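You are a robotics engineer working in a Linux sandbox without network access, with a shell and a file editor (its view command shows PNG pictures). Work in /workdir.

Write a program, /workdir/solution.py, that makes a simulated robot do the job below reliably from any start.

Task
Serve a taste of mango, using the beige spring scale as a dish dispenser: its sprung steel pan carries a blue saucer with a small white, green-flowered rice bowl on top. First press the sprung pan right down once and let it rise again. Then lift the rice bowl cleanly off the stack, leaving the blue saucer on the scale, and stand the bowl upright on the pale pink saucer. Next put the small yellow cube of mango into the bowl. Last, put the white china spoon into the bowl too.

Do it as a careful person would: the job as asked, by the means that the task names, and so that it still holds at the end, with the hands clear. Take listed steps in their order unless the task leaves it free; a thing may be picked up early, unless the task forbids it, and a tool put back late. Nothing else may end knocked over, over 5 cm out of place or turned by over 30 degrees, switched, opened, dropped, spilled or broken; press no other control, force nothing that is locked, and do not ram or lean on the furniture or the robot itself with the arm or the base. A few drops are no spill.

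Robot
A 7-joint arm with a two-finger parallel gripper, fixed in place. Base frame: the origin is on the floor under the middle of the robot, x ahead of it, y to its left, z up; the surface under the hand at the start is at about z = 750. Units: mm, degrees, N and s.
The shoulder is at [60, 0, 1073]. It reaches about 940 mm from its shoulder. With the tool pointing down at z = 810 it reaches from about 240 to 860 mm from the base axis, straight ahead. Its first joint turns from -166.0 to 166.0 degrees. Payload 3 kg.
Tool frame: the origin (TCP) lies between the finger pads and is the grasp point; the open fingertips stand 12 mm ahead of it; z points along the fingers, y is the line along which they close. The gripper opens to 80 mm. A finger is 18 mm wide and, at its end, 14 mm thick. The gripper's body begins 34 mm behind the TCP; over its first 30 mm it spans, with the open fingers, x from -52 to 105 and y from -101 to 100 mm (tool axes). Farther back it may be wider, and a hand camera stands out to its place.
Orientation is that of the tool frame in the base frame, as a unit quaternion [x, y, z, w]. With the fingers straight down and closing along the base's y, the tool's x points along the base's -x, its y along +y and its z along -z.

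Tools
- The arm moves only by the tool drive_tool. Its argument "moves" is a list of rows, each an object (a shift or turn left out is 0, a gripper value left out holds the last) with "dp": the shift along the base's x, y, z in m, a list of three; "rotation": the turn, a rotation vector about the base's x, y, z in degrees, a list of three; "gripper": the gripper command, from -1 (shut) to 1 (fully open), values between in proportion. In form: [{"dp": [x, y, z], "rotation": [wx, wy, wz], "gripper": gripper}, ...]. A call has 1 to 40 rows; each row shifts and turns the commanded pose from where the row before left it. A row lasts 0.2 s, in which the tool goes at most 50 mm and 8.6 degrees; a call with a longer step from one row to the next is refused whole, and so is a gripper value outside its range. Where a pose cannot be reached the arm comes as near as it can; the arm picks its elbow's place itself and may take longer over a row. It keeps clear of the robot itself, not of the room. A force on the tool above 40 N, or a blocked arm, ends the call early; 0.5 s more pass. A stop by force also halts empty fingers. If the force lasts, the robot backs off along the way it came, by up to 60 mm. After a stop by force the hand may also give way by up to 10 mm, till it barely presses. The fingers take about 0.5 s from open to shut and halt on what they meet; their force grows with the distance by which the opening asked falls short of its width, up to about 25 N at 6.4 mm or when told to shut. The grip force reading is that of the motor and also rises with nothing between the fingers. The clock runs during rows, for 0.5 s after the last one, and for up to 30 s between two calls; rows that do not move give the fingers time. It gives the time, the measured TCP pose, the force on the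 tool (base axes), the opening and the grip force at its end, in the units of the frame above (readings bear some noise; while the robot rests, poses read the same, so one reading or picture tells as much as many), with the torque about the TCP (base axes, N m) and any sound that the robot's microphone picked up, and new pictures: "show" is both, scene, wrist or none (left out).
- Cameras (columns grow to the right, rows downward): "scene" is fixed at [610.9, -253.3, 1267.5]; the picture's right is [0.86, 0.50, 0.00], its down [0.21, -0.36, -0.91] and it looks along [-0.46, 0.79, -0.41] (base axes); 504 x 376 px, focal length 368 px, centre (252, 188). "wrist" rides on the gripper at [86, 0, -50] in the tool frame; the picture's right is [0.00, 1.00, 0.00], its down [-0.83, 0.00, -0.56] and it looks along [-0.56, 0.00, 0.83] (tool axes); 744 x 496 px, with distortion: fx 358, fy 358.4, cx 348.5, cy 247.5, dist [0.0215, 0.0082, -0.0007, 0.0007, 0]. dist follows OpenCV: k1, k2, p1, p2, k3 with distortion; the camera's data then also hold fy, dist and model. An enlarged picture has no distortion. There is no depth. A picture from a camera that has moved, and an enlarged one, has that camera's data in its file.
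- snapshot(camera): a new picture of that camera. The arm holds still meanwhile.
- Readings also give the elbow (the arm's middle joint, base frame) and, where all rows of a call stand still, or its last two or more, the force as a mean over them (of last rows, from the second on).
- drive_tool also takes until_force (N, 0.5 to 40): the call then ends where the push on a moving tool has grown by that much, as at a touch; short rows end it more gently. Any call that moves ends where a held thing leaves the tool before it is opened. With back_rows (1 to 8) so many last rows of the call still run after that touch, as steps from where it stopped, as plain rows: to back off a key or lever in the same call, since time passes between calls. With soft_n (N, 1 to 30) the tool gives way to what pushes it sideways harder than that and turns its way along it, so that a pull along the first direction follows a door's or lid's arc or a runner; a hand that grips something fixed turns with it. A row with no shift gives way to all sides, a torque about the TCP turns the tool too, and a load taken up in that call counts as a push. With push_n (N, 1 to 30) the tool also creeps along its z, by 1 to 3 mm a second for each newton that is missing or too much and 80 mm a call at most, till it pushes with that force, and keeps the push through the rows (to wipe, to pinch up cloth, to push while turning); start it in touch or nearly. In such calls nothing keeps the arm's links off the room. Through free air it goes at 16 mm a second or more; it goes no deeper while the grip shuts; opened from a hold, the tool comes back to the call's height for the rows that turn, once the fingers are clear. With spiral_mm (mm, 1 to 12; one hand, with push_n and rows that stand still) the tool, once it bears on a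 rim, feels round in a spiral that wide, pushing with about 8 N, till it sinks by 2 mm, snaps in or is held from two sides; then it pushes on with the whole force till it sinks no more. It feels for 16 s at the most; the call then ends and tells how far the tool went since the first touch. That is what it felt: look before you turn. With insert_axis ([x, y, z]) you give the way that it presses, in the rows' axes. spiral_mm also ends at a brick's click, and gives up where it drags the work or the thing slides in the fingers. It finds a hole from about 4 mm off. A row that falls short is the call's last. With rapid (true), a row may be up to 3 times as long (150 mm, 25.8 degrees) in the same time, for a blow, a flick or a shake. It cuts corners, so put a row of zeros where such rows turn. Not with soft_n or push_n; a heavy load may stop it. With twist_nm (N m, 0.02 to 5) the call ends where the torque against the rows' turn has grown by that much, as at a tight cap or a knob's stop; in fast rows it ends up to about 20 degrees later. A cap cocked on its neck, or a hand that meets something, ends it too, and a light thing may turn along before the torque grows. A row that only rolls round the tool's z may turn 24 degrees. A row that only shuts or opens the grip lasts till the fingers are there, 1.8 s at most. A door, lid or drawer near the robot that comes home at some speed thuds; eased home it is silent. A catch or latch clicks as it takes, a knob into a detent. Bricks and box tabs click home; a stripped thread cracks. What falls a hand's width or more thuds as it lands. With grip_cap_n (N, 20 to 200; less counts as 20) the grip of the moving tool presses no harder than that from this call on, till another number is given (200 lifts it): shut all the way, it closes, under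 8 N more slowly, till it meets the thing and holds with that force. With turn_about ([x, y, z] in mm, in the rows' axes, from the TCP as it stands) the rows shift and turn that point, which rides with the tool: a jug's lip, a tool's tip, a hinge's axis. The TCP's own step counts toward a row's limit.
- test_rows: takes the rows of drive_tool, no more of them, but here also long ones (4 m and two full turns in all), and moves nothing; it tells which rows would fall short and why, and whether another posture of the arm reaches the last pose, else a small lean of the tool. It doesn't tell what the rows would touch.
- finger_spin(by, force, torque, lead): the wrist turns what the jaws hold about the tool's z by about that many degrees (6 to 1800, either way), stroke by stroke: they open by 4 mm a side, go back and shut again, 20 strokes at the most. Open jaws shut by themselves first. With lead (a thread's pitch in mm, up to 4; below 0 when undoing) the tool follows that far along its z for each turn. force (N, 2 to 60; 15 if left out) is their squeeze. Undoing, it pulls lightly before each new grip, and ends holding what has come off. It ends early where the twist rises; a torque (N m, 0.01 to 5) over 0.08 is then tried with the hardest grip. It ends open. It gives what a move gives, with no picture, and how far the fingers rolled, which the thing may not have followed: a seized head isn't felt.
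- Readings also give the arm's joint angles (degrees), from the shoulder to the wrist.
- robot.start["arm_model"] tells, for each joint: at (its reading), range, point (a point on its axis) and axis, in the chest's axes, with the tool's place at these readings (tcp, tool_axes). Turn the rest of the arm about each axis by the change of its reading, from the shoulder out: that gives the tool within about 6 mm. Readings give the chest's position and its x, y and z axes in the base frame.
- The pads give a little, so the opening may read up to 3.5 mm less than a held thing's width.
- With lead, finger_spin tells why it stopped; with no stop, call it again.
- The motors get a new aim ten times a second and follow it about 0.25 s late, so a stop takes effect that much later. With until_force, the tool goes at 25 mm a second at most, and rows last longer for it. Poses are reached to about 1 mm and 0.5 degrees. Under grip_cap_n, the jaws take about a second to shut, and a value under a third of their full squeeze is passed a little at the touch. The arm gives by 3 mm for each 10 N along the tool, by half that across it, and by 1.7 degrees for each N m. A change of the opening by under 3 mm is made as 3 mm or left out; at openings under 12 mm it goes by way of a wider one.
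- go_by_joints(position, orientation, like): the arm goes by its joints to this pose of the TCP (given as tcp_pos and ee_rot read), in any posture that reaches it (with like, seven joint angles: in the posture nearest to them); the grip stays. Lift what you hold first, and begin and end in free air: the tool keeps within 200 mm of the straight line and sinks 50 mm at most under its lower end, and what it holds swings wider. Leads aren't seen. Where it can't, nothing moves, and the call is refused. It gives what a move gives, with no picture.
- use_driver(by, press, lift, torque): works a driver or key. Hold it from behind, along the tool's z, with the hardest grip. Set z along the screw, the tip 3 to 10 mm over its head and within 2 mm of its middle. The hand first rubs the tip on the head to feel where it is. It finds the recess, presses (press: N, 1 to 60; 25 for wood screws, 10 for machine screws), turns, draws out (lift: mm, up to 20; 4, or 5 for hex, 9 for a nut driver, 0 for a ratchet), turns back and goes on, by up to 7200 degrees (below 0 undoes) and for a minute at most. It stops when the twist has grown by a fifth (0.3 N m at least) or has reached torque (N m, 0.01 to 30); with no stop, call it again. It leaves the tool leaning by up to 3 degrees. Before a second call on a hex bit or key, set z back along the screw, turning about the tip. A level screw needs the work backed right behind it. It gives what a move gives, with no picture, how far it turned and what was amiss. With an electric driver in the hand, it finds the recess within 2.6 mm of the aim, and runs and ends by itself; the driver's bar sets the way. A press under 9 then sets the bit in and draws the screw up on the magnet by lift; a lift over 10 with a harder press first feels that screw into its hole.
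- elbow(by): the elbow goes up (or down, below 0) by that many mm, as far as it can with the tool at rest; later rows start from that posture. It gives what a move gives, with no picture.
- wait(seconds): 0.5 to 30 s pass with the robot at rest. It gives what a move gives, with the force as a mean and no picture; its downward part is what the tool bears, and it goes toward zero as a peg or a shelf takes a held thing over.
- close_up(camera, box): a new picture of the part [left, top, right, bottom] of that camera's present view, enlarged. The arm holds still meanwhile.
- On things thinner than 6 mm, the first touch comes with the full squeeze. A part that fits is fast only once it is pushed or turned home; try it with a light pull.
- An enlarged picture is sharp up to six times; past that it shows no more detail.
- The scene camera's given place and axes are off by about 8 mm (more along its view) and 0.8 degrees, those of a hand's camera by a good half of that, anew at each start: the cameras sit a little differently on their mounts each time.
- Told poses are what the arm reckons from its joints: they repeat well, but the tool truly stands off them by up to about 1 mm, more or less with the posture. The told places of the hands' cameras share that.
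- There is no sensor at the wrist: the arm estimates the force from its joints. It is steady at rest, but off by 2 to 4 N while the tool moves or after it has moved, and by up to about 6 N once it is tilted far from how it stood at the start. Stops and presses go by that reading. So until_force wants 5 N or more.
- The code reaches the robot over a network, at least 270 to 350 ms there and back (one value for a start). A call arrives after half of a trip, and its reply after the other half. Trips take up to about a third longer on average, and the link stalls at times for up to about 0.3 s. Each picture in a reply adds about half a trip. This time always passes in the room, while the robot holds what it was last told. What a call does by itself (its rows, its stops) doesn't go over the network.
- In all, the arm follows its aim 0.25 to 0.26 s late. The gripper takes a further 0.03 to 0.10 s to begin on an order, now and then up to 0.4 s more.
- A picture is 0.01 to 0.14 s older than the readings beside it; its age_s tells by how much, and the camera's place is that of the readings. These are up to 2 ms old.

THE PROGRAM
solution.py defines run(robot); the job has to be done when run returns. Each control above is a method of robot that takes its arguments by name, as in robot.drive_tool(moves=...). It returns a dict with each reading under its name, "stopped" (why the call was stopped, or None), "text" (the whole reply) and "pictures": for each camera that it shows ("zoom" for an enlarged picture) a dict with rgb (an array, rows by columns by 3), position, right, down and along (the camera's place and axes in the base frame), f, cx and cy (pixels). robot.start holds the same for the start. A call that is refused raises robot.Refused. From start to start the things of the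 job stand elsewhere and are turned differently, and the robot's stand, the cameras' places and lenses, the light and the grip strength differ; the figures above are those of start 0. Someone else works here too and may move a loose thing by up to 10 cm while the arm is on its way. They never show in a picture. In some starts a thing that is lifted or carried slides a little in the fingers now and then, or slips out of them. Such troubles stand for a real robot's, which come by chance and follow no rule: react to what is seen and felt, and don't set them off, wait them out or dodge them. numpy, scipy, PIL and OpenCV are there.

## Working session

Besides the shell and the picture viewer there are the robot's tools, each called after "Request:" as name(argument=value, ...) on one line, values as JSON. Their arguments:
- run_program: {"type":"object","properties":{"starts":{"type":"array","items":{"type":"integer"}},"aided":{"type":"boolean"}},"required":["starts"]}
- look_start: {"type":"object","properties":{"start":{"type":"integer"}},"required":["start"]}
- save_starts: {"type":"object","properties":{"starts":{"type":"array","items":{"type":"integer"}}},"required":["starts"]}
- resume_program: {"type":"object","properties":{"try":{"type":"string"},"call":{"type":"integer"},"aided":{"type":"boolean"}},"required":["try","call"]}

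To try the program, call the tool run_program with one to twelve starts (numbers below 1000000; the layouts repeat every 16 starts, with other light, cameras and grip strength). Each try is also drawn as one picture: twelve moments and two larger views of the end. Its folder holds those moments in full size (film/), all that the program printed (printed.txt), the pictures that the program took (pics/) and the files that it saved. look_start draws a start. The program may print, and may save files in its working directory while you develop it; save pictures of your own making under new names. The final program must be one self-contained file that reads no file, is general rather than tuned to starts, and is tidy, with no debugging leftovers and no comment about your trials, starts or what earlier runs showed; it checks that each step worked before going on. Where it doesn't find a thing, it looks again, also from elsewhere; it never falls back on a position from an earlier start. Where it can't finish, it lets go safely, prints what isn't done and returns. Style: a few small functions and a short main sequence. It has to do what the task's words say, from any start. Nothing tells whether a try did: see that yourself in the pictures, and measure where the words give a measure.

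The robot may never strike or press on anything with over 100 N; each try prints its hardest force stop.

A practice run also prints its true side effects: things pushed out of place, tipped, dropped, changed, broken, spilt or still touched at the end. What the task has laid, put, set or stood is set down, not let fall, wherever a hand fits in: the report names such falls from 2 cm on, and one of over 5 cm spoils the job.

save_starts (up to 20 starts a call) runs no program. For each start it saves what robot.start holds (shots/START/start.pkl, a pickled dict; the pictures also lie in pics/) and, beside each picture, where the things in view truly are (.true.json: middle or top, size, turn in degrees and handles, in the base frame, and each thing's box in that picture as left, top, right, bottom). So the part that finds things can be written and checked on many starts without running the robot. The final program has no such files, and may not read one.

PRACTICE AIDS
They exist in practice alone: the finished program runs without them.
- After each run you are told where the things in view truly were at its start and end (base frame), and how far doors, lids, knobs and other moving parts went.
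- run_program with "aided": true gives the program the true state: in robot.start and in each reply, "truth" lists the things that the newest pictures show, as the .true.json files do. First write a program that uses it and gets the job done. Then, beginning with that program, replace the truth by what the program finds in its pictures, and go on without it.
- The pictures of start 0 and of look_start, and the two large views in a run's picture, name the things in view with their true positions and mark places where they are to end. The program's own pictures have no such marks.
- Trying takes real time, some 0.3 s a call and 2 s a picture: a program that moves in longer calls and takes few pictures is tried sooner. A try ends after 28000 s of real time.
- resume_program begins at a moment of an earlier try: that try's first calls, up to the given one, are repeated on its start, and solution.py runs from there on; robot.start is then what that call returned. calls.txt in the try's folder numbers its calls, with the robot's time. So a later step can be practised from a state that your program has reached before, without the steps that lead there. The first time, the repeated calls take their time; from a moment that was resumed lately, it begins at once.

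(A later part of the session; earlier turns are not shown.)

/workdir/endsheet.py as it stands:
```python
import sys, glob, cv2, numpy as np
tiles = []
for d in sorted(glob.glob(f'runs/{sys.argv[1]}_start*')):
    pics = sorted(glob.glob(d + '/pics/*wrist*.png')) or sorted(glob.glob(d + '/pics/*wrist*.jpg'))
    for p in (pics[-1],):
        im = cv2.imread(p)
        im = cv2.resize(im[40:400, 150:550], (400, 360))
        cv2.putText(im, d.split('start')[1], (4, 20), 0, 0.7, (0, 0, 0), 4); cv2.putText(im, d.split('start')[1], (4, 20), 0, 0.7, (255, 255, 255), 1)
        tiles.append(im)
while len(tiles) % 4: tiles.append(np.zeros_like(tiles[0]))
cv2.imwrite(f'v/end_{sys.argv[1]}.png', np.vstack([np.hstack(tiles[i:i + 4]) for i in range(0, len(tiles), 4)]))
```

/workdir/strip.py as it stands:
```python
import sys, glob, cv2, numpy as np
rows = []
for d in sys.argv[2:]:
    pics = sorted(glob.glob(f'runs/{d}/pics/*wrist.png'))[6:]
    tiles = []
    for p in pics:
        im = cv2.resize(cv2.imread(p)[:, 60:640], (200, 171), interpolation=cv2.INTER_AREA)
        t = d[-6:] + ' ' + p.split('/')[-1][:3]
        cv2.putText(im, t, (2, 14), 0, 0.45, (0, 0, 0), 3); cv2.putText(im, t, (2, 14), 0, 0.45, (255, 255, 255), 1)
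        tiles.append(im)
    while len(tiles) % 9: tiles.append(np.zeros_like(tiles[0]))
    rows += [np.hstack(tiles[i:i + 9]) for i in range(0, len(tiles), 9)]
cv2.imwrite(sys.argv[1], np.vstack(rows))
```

Request:
run_program(starts=[950002,951003,952004,953005,954006,955007,956008,957009,958010,959011,960012,961013])

```text
start 950002: the program ran to its end; ended at 231 s after 117 calls; force stops 0; side effects: none; picture: runs/084_start950002/film.png
truly, at the start (base frame, mm): spring scale pan middle [318.0, 601.0, 951.0], slid to 2.2 (shut 0.0, open 22.0); green-flowered rice bowl middle [318.0, 601.0, 979.0], turned -135.0 degrees; melamine saucer middle [252.0, 309.0, 761.0], turned 69.0 degrees; mango piece middle [172.0, 651.0, 762.0], turned 54.0 degrees; china spoon middle [28.0, 529.0, 757.0], turned -9.0 degrees; melamine saucer middle [318.0, 601.0, 958.0], turned -135.0 degrees
truly, at the end (base frame, mm): spring scale pan middle [318.0, 601.0, 952.0], slid to 0.6 (shut 0.0, open 22.0); green-flowered rice bowl middle [252.0, 307.0, 782.0], turned -132.0 degrees; melamine saucer middle [252.0, 309.0, 761.0], turned 69.0 degrees; mango piece middle [248.0, 310.0, 770.0], turned 63.0 degrees; china spoon middle [235.0, 309.0, 801.0], turned -19.0 degrees; melamine saucer middle [318.0, 601.0, 960.0], turned -135.0 degrees; spring scale middle [318.0, 601.0, 833.0], turned -135.0 degrees
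truly, parts that move: spring scale pan slides from 0 (shut) to 22 (open) mm: 2.2 at the start, 0.6 to 22 on the way, 0.6 at the end; spring scale needle turns from 0 (shut) to 360 (open) degrees: 35.2 at the start, 35.2 to 35.2 on the way, 35.2 at the end; salad spinner crank turns from 0 (shut) to 360 (open) degrees: 0 at the start, 0 to 0 on the way, 0 at the end
Done: the bowl stands on the pink saucer with the mango and the spoon in it.

start 951003: the program ran to its end; ended at 294 s after 148 calls; force stops 0; side effects: none; picture: runs/084_start951003/film.png
truly, at the start (base frame, mm): spring scale pan middle [424.0, 566.0, 951.0], slid to 2.2 (shut 0.0, open 22.0); green-flowered rice bowl middle [424.0, 566.0, 979.0], turned -135.0 degrees; melamine saucer middle [554.0, 238.0, 761.0], turned -44.0 degrees; mango piece middle [121.0, 554.0, 762.0], turned 13.0 degrees; china spoon middle [215.0, 461.0, 757.0], turned 161.0 degrees; melamine saucer middle [424.0, 566.0, 958.0], turned -135.0 degrees
truly, at the end (base frame, mm): spring scale pan middle [424.0, 566.0, 952.0], slid to 0.6 (shut 0.0, open 22.0); green-flowered rice bowl middle [557.0, 240.0, 782.0], turned -132.0 degrees; melamine saucer middle [555.0, 238.0, 761.0], turned -44.0 degrees; china spoon middle [573.0, 231.0, 803.0], turned 161.0 degrees; melamine saucer middle [424.0, 566.0, 960.0], turned -135.0 degrees; spring scale middle [424.0, 566.0, 833.0], turned -135.0 degrees
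truly, parts that move: spring scale pan slides from 0 (shut) to 22 (open) mm: 2.2 at the start, 0.6 to 22 on the way, 0.6 at the end; spring scale needle turns from 0 (shut) to 360 (open) degrees: 35.2 at the start, 35.2 to 35.2 on the way, 35.2 at the end; salad spinner crank turns from 0 (shut) to 360 (open) degrees: 0 at the start, 0 to 0 on the way, 0 at the end
Done: the bowl stands on the pink saucer with the mango and the spoon in it.

start 952004: the program ran to its end; ended at 290 s after 142 calls; force stops 0; side effects: none; picture: runs/084_start952004/film.png
truly, at the start (base frame, mm): spring scale pan middle [353.0, 566.0, 951.0], slid to 2.2 (shut 0.0, open 22.0); green-flowered rice bowl middle [353.0, 566.0, 979.0], turned -135.0 degrees; melamine saucer middle [441.0, 181.0, 761.0], turned -11.0 degrees; mango piece middle [59.0, 583.0, 762.0], turned -74.0 degrees; china spoon middle [163.0, 682.0, 757.0], turned 179.0 degrees; melamine saucer middle [353.0, 566.0, 958.0], turned -135.0 degrees
truly, at the end (base frame, mm): spring scale pan middle [353.0, 566.0, 952.0], slid to 0.6 (shut 0.0, open 22.0); green-flowered rice bowl middle [441.0, 184.0, 782.0], turned -133.0 degrees; melamine saucer middle [442.0, 181.0, 761.0], turned -11.0 degrees; mango piece middle [441.0, 187.0, 770.0], turned -75.0 degrees; china spoon middle [458.0, 181.0, 802.0], turned -175.0 degrees; melamine saucer middle [353.0, 566.0, 960.0], turned -135.0 degrees; spring scale middle [353.0, 566.0, 833.0], turned -135.0 degrees
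truly, parts that move: spring scale pan slides from 0 (shut) to 22 (open) mm: 2.2 at the start, 0.6 to 22 on the way, 0.6 at the end; spring scale needle turns from 0 (shut) to 360 (open) degrees: 35.2 at the start, 35.2 to 35.2 on the way, 35.2 at the end; salad spinner crank turns from 0 (shut) to 360 (open) degrees: 0 at the start, 0 to 0 on the way, 0 at the end
Done: the bowl stands on the pink saucer with the mango and the spoon in it.

start 953005: the program ran to its end; ended at 333 s after 166 calls; force stops 0; side effects: none; picture: runs/084_start953005/film.png
truly, at the start (base frame, mm): spring scale pan middle [389.0, 601.0, 951.0], slid to 2.2 (shut 0.0, open 22.0); green-flowered rice bowl middle [389.0, 601.0, 979.0], turned -135.0 degrees; melamine saucer middle [488.0, 202.0, 761.0], turned 156.0 degrees; mango piece middle [290.0, 337.0, 762.0], turned -138.0 degrees; china spoon middle [126.0, 701.0, 757.0], turned 142.0 degrees; melamine saucer middle [389.0, 601.0, 958.0], turned -135.0 degrees
truly, at the end (base frame, mm): spring scale pan middle [389.0, 601.0, 952.0], slid to 0.6 (shut 0.0, open 22.0); green-flowered rice bowl middle [487.0, 203.0, 782.0], turned -135.0 degrees; melamine saucer middle [488.0, 202.0, 761.0], turned 156.0 degrees; china spoon middle [501.0, 193.0, 803.0], turned 144.0 degrees; melamine saucer middle [389.0, 601.0, 960.0], turned -135.0 degrees; spring scale middle [389.0, 601.0, 833.0], turned -135.0 degrees
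truly, parts that move: spring scale pan slides from 0 (shut) to 22 (open) mm: 2.2 at the start, 0.6 to 22 on the way, 0.6 at the end; spring scale needle turns from 0 (shut) to 360 (open) degrees: 35.2 at the start, 9.9 to 35.2 on the way, 9.9 at the end; salad spinner crank turns from 0 (shut) to 360 (open) degrees: 0 at the start, 0 to 0 on the way, 0 at the end
Done: the bowl stands on the pink saucer with the mango and the spoon in it.

start 954006: the program ran to its end; ended at 286 s after 139 calls; force stops 0; side effects: none; picture: runs/084_start954006/film.png
truly, at the start (base frame, mm): spring scale pan middle [424.0, 566.0, 951.0], slid to 2.2 (shut 0.0, open 22.0); green-flowered rice bowl middle [424.0, 566.0, 979.0], turned -135.0 degrees; melamine saucer middle [439.0, 196.0, 761.0], turned 161.0 degrees; mango piece middle [288.0, 582.0, 762.0], turned 54.0 degrees; china spoon middle [263.0, 373.0, 757.0], turned -8.0 degrees; melamine saucer middle [424.0, 566.0, 958.0], turned -135.0 degrees
truly, at the end (base frame, mm): spring scale pan middle [425.0, 566.0, 952.0], slid to 0.6 (shut 0.0, open 22.0); green-flowered rice bowl middle [437.0, 196.0, 782.0], turned -132.0 degrees; melamine saucer middle [439.0, 196.0, 761.0], turned 161.0 degrees; mango piece middle [436.0, 194.0, 770.0], turned 61.0 degrees; china spoon middle [420.0, 200.0, 803.0], turned -12.0 degrees; melamine saucer middle [425.0, 566.0, 960.0], turned -135.0 degrees; spring scale needle middle [377.0, 609.0, 857.0], turned to 10.1 degrees (shut 0.0, open 360.0); spring scale middle [425.0, 566.0, 833.0], turned -135.0 degrees
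truly, parts that move: spring scale pan slides from 0 (shut) to 22 (open) mm: 2.2 at the start, 0.6 to 22 on the way, 0.6 at the end; spring scale needle turns from 0 (shut) to 360 (open) degrees: 35.2 at the start, 9.9 to 356.4 on the way, 10.1 at the end; salad spinner crank turns from 0 (shut) to 360 (open) degrees: 0 at the start, 0 to 0 on the way, 0 at the end
Done: the bowl stands on the pink saucer with the mango and the spoon in it.

start 955007: the program ran to its end; ended at 220 s after 116 calls; force stops 0; side effects: none; picture: runs/084_start955007/film.png
truly, at the start (base frame, mm): spring scale pan middle [424.0, 566.0, 951.0], slid to 2.2 (shut 0.0, open 22.0); green-flowered rice bowl middle [424.0, 566.0, 979.0], turned -135.0 degrees; melamine saucer middle [607.0, 135.0, 761.0], turned 40.0 degrees; mango piece middle [348.0, 429.0, 762.0], turned -23.0 degrees; china spoon middle [182.0, 622.0, 757.0], turned 63.0 degrees; melamine saucer middle [424.0, 566.0, 958.0], turned -135.0 degrees
truly, at the end (base frame, mm): spring scale pan middle [424.0, 566.0, 952.0], slid to 0.6 (shut 0.0, open 22.0); green-flowered rice bowl middle [609.0, 136.0, 782.0], turned -132.0 degrees; melamine saucer middle [608.0, 135.0, 761.0], turned 39.0 degrees; mango piece middle [609.0, 130.0, 770.0], turned -13.0 degrees; china spoon middle [593.0, 123.0, 801.0], turned 60.0 degrees; melamine saucer middle [424.0, 566.0, 960.0], turned -135.0 degrees; spring scale middle [424.0, 566.0, 833.0], turned -135.0 degrees
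truly, parts that move: spring scale pan slides from 0 (shut) to 22 (open) mm: 2.2 at the start, 0.6 to 22 on the way, 0.6 at the end; spring scale needle turns from 0 (shut) to 360 (open) degrees: 35.2 at the start, 10 to 35.2 on the way, 10 at the end; salad spinner crank turns from 0 (shut) to 360 (open) degrees: 0 at the start, 0 to 0 on the way, 0 at the end
Done: the bowl stands on the pink saucer with the mango and the spoon in it.

start 956008: the program ran to its end; ended at 221 s after 117 calls; force stops 0; side effects: none; picture: runs/084_start956008/film.png
truly, at the start (base frame, mm): spring scale pan middle [354.0, 636.0, 951.0], slid to 2.2 (shut 0.0, open 22.0); green-flowered rice bowl middle [354.0, 636.0, 979.0], turned -135.0 degrees; melamine saucer middle [472.0, 314.0, 761.0], turned -53.0 degrees; mango piece middle [307.0, 451.0, 762.0], turned -30.0 degrees; china spoon middle [38.0, 734.0, 757.0], turned -115.0 degrees; melamine saucer middle [354.0, 636.0, 958.0], turned -135.0 degrees
truly, at the end (base frame, mm): spring scale pan middle [354.0, 636.0, 952.0], slid to 0.6 (shut 0.0, open 22.0); green-flowered rice bowl middle [475.0, 315.0, 782.0], turned -131.0 degrees; melamine saucer middle [473.0, 314.0, 761.0], turned -53.0 degrees; mango piece middle [476.0, 316.0, 770.0], turned -30.0 degrees; china spoon middle [482.0, 330.0, 802.0], turned -126.0 degrees; melamine saucer middle [354.0, 637.0, 960.0], turned -135.0 degrees; spring scale middle [354.0, 636.0, 833.0], turned -135.0 degrees
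truly, parts that move: spring scale pan slides from 0 (shut) to 22 (open) mm: 2.2 at the start, 0.6 to 22 on the way, 0.6 at the end; spring scale needle turns from 0 (shut) to 360 (open) degrees: 35.2 at the start, 35.2 to 35.2 on the way, 35.2 at the end; salad spinner crank turns from 0 (shut) to 360 (open) degrees: 0 at the start, 0 to 0 on the way, 0 at the end
Done: the bowl stands on the pink saucer with the mango and the spoon in it.

start 957009: the program ran to its end; ended at 219 s after 115 calls; force stops 0; side effects: none; picture: runs/084_start957009/film.png
truly, at the start (base frame, mm): spring scale pan middle [424.0, 636.0, 951.0], slid to 2.2 (shut 0.0, open 22.0); green-flowered rice bowl middle [424.0, 636.0, 979.0], turned -135.0 degrees; melamine saucer middle [505.0, 317.0, 761.0], turned 32.0 degrees; mango piece middle [308.0, 485.0, 762.0], turned 139.0 degrees; china spoon middle [189.0, 739.0, 757.0], turned -28.0 degrees; melamine saucer middle [424.0, 636.0, 958.0], turned -135.0 degrees
truly, at the end (base frame, mm): spring scale pan middle [424.0, 636.0, 952.0], slid to 0.6 (shut 0.0, open 22.0); green-flowered rice bowl middle [505.0, 317.0, 782.0], turned -133.0 degrees; melamine saucer middle [505.0, 317.0, 761.0], turned 32.0 degrees; mango piece middle [507.0, 316.0, 770.0], turned 142.0 degrees; china spoon middle [490.0, 323.0, 802.0], turned -25.0 degrees; melamine saucer middle [424.0, 636.0, 960.0], turned -135.0 degrees
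truly, parts that move: spring scale pan slides from 0 (shut) to 22 (open) mm: 2.2 at the start, 0.6 to 22 on the way, 0.6 at the end; spring scale needle turns from 0 (shut) to 360 (open) degrees: 35.2 at the start, 35.2 to 35.2 on the way, 35.2 at the end; salad spinner crank turns from 0 (shut) to 360 (open) degrees: 0 at the start, 0 to 0 on the way, 0 at the end
Done: the bowl stands on the pink saucer with the mango and the spoon in it.

start 958010: the program ran to its end; ended at 311 s after 156 calls; force stops 0; side effects: none; picture: runs/084_start958010/film.png
truly, at the start (base frame, mm): spring scale pan middle [389.0, 601.0, 951.0], slid to 2.2 (shut 0.0, open 22.0); green-flowered rice bowl middle [389.0, 601.0, 979.0], turned -135.0 degrees; melamine saucer middle [489.0, 190.0, 761.0], turned -167.0 degrees; mango piece middle [369.0, 366.0, 762.0], turned -28.0 degrees; china spoon middle [105.0, 542.0, 757.0], turned -36.0 degrees; melamine saucer middle [389.0, 601.0, 958.0], turned -135.0 degrees
truly, at the end (base frame, mm): spring scale pan middle [389.0, 601.0, 952.0], slid to 0.6 (shut 0.0, open 22.0); green-flowered rice bowl middle [489.0, 191.0, 782.0], turned -134.0 degrees; melamine saucer middle [490.0, 190.0, 761.0], turned -167.0 degrees; mango piece middle [489.0, 192.0, 770.0], turned -23.0 degrees; china spoon middle [476.0, 202.0, 803.0], turned -36.0 degrees; melamine saucer middle [389.0, 601.0, 960.0], turned -135.0 degrees; spring scale middle [389.0, 601.0, 833.0], turned -135.0 degrees
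truly, parts that move: spring scale pan slides from 0 (shut) to 22 (open) mm: 2.2 at the start, 0.6 to 22 on the way, 0.6 at the end; spring scale needle turns from 0 (shut) to 360 (open) degrees: 35.2 at the start, 35.2 to 35.2 on the way, 35.2 at the end; salad spinner crank turns from 0 (shut) to 360 (open) degrees: 0 at the start, 0 to 0 on the way, 0 at the end
Done: the bowl stands on the pink saucer with the mango and the spoon in it.

start 959011: the program ran to its end; ended at 229 s after 113 calls; force stops 0; side effects: none; picture: runs/084_start959011/film.png
truly, at the start (base frame, mm): spring scale pan middle [424.0, 636.0, 951.0], slid to 2.2 (shut 0.0, open 22.0); green-flowered rice bowl middle [424.0, 636.0, 979.0], turned -135.0 degrees; melamine saucer middle [436.0, 330.0, 761.0], turned -112.0 degrees; mango piece middle [244.0, 675.0, 762.0], turned 85.0 degrees; china spoon middle [193.0, 528.0, 757.0], turned -174.0 degrees; melamine saucer middle [424.0, 636.0, 958.0], turned -135.0 degrees
truly, at the end (base frame, mm): spring scale pan middle [424.0, 636.0, 952.0], slid to 0.6 (shut 0.0, open 22.0); green-flowered rice bowl middle [436.0, 330.0, 782.0], turned -135.0 degrees; melamine saucer middle [436.0, 330.0, 761.0], turned -112.0 degrees; china spoon middle [452.0, 334.0, 802.0], turned -169.0 degrees; melamine saucer middle [424.0, 636.0, 960.0], turned -135.0 degrees
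truly, parts that move: spring scale pan slides from 0 (shut) to 22 (open) mm: 2.2 at the start, 0.6 to 22 on the way, 0.6 at the end; spring scale needle turns from 0 (shut) to 360 (open) degrees: 35.2 at the start, 35.2 to 35.2 on the way, 35.2 at the end; salad spinner crank turns from 0 (shut) to 360 (open) degrees: 0 at the start, 0 to 0 on the way, 0 at the end; salad spinner lid turns from 0 (shut) to 100 (open) degrees: -0 at the start, -0 to -0 on the way, -0 at the end
Done: the bowl stands on the pink saucer with the mango and the spoon in it.

start 960012: the program ran to its end; ended at 304 s after 142 calls; force stops 0; side effects: none; picture: runs/084_start960012/film.png
truly, at the start (base frame, mm): spring scale pan middle [389.0, 601.0, 951.0], slid to 2.2 (shut 0.0, open 22.0); green-flowered rice bowl middle [389.0, 601.0, 979.0], turned -135.0 degrees; melamine saucer middle [478.0, 216.0, 761.0], turned -106.0 degrees; mango piece middle [301.0, 658.0, 762.0], turned 146.0 degrees; china spoon middle [179.0, 771.0, 757.0], turned -65.0 degrees; melamine saucer middle [389.0, 601.0, 958.0], turned -135.0 degrees
truly, at the end (base frame, mm): spring scale pan middle [390.0, 601.0, 952.0], slid to 0.6 (shut 0.0, open 22.0); green-flowered rice bowl middle [478.0, 214.0, 782.0], turned -133.0 degrees; melamine saucer middle [478.0, 216.0, 761.0], turned -106.0 degrees; mango piece middle [478.0, 216.0, 770.0], turned 168.0 degrees; china spoon middle [469.0, 228.0, 803.0], turned -61.0 degrees; melamine saucer middle [390.0, 601.0, 960.0], turned -135.0 degrees; spring scale needle middle [342.0, 643.0, 857.0], turned to 10.1 degrees (shut 0.0, open 360.0); spring scale middle [390.0, 601.0, 833.0], turned -135.0 degrees
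truly, parts that move: spring scale pan slides from 0 (shut) to 22 (open) mm: 2.2 at the start, 0.6 to 22 on the way, 0.6 at the end; spring scale needle turns from 0 (shut) to 360 (open) degrees: 35.2 at the start, 9.9 to 356.4 on the way, 10.1 at the end; salad spinner crank turns from 0 (shut) to 360 (open) degrees: 0 at the start, 0 to 0 on the way, 0 at the end
Done: the bowl stands on the pink saucer with the mango and the spoon in it.

start 961013: the program ran to its end; ended at 286 s after 140 calls; force stops 0; side effects: none; picture: runs/084_start961013/film.png
truly, at the start (base frame, mm): spring scale pan middle [460.0, 601.0, 951.0], slid to 2.2 (shut 0.0, open 22.0); green-flowered rice bowl middle [460.0, 601.0, 979.0], turned -135.0 degrees; melamine saucer middle [513.0, 325.0, 761.0], turned 140.0 degrees; mango piece middle [296.0, 705.0, 762.0], turned 37.0 degrees; china spoon middle [276.0, 617.0, 757.0], turned -26.0 degrees; melamine saucer middle [460.0, 601.0, 958.0], turned -135.0 degrees
truly, at the end (base frame, mm): spring scale pan middle [460.0, 601.0, 952.0], slid to 0.6 (shut 0.0, open 22.0); green-flowered rice bowl middle [512.0, 328.0, 782.0], turned -132.0 degrees; melamine saucer middle [512.0, 325.0, 761.0], turned 140.0 degrees; mango piece middle [510.0, 328.0, 770.0], turned 20.0 degrees; china spoon middle [492.0, 336.0, 804.0], turned -24.0 degrees; melamine saucer middle [460.0, 601.0, 960.0], turned -135.0 degrees; spring scale needle middle [412.0, 644.0, 857.0], turned to 10.0 degrees (shut 0.0, open 360.0)
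truly, parts that move: spring scale pan slides from 0 (shut) to 22 (open) mm: 2.2 at the start, 0.6 to 22 on the way, 0.6 at the end; spring scale needle turns from 0 (shut) to 360 (open) degrees: 35.2 at the start, 10 to 356.4 on the way, 10 at the end; salad spinner crank turns from 0 (shut) to 360 (open) degrees: 0 at the start, 0 to 0 on the way, 0 at the end
Done: the bowl stands on the pink saucer with the mango and the spoon in it.
```

```bash
cd /workdir && python3 endsheet.py 084 && for d in runs/084_start*; do echo $d $(ls $d/pics/*wrist.png | wc -l); done; python3 strip.py v/s3.png $(for d in runs/084_start*; do [ $(ls $d/pics/*wrist.png | wc -l) -gt 18 ] && basename $d; done); diff solution.py runs/084_start961013/solution.py && echo same
```

```text
runs/084_start950002 18
runs/084_start951003 19
runs/084_start952004 18
runs/084_start953005 23
runs/084_start954006 18
runs/084_start955007 18
runs/084_start956008 18
runs/084_start957009 18
runs/084_start958010 20
runs/084_start959011 18
runs/084_start960012 18
runs/084_start961013 18
same
```

View /workdir/v/end_084.png

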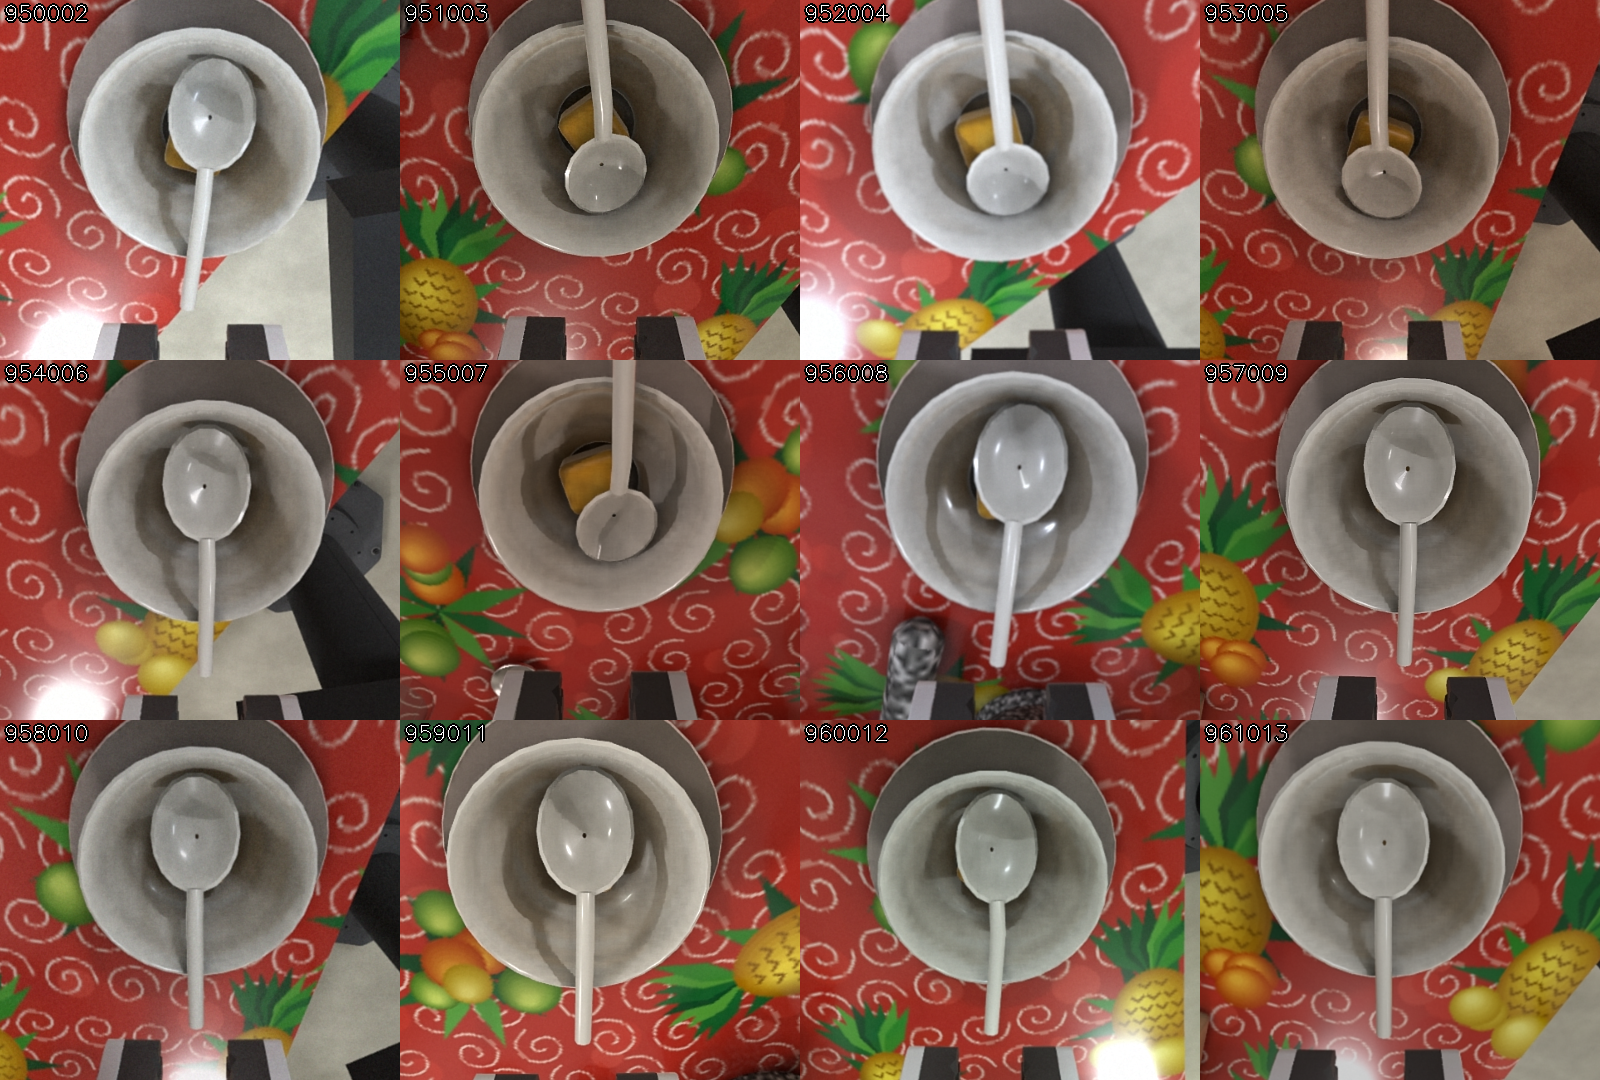

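View /workdir/v/s3.png

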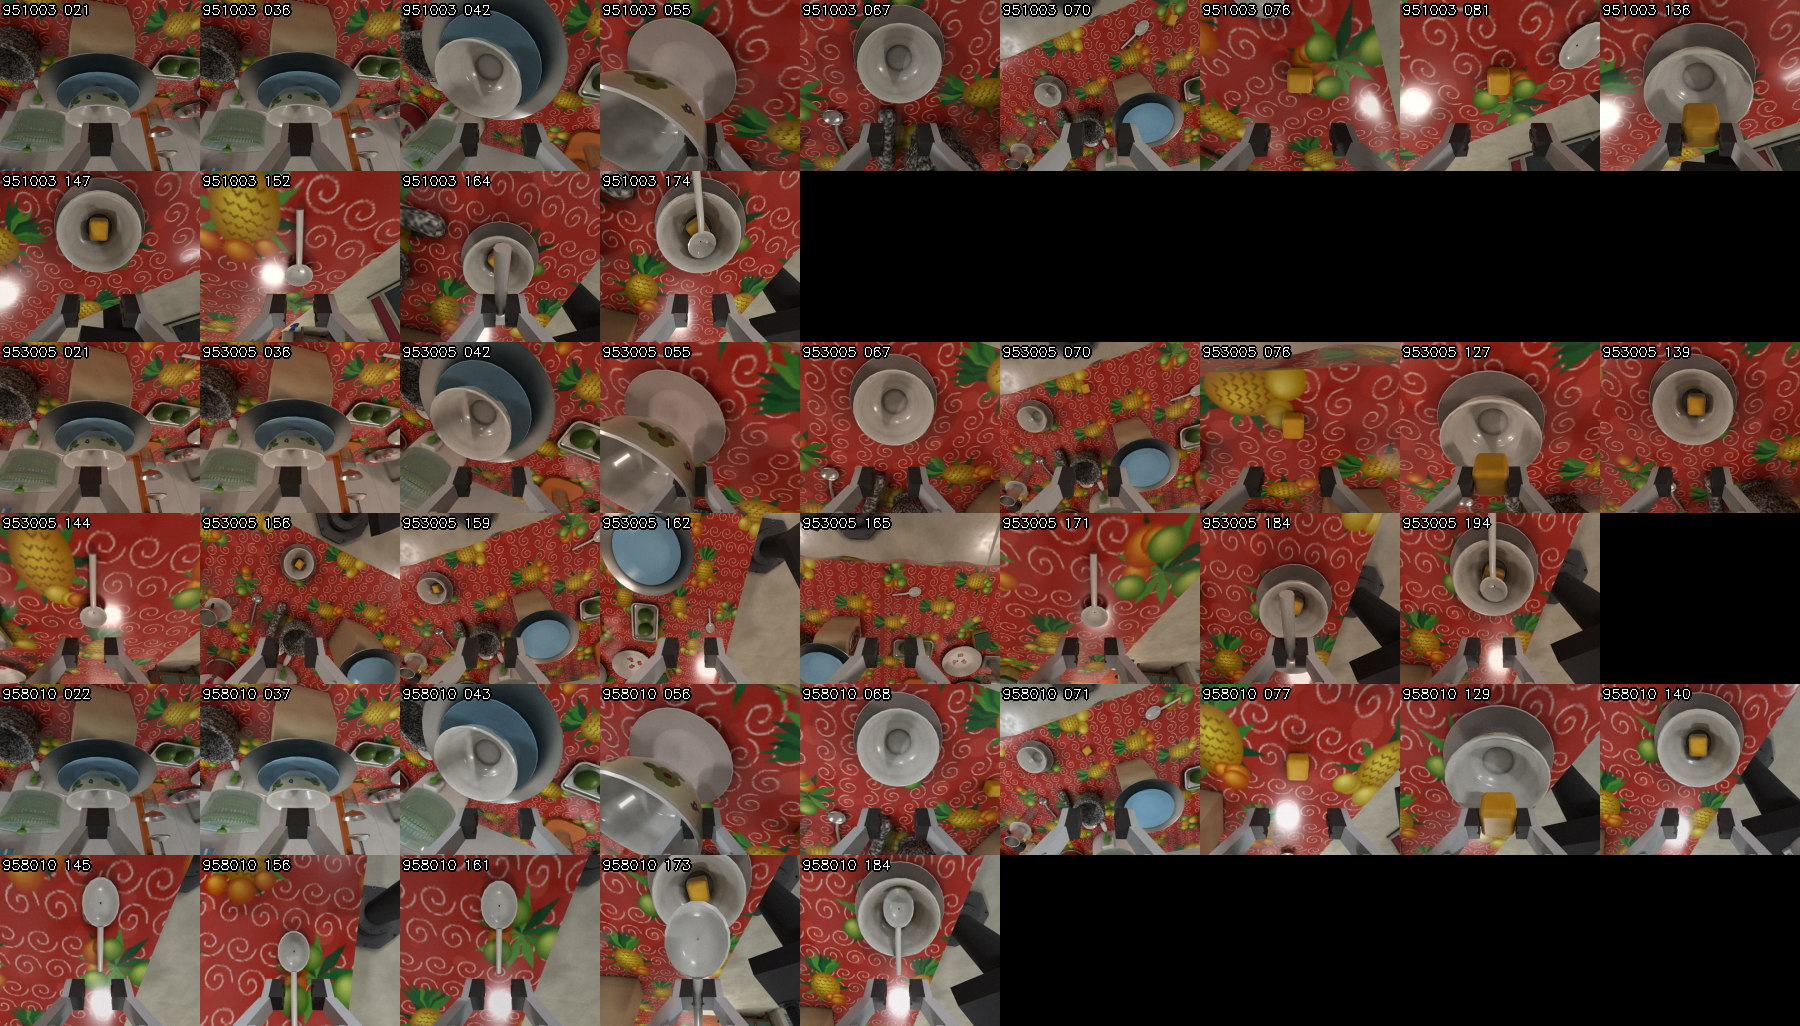

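```bash
cd /workdir && python3 -c "
import cv2, numpy as np, glob
p=sorted(glob.glob('runs/084_start959011/pics/*wrist.png'))[-4:]
ims=[cv2.imread(f)[0:420,130:570] for f in (p[0],p[2],p[3])]
cv2.imwrite('v/m959011.png', np.hstack(ims))"
```

```text
(no output)
```

View /workdir/v/m959011.png

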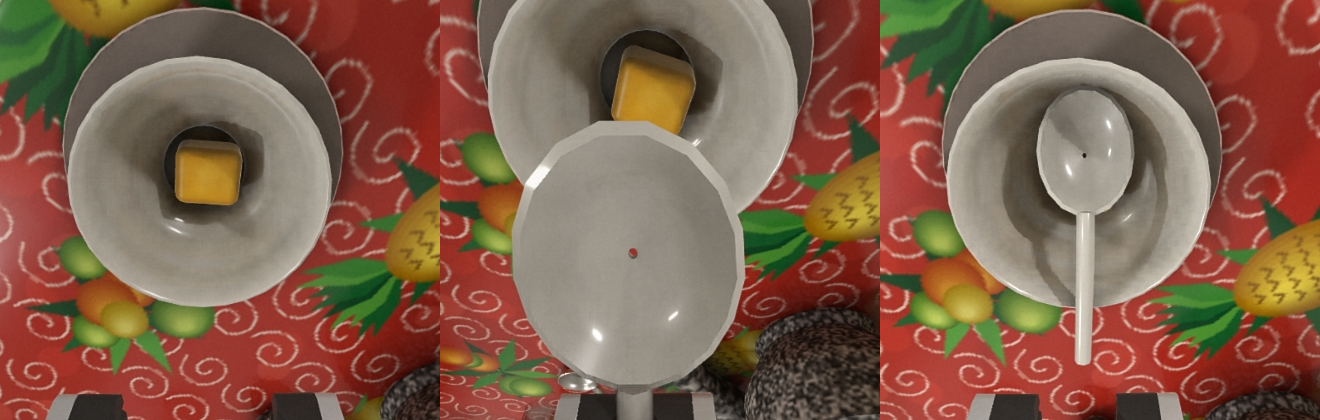

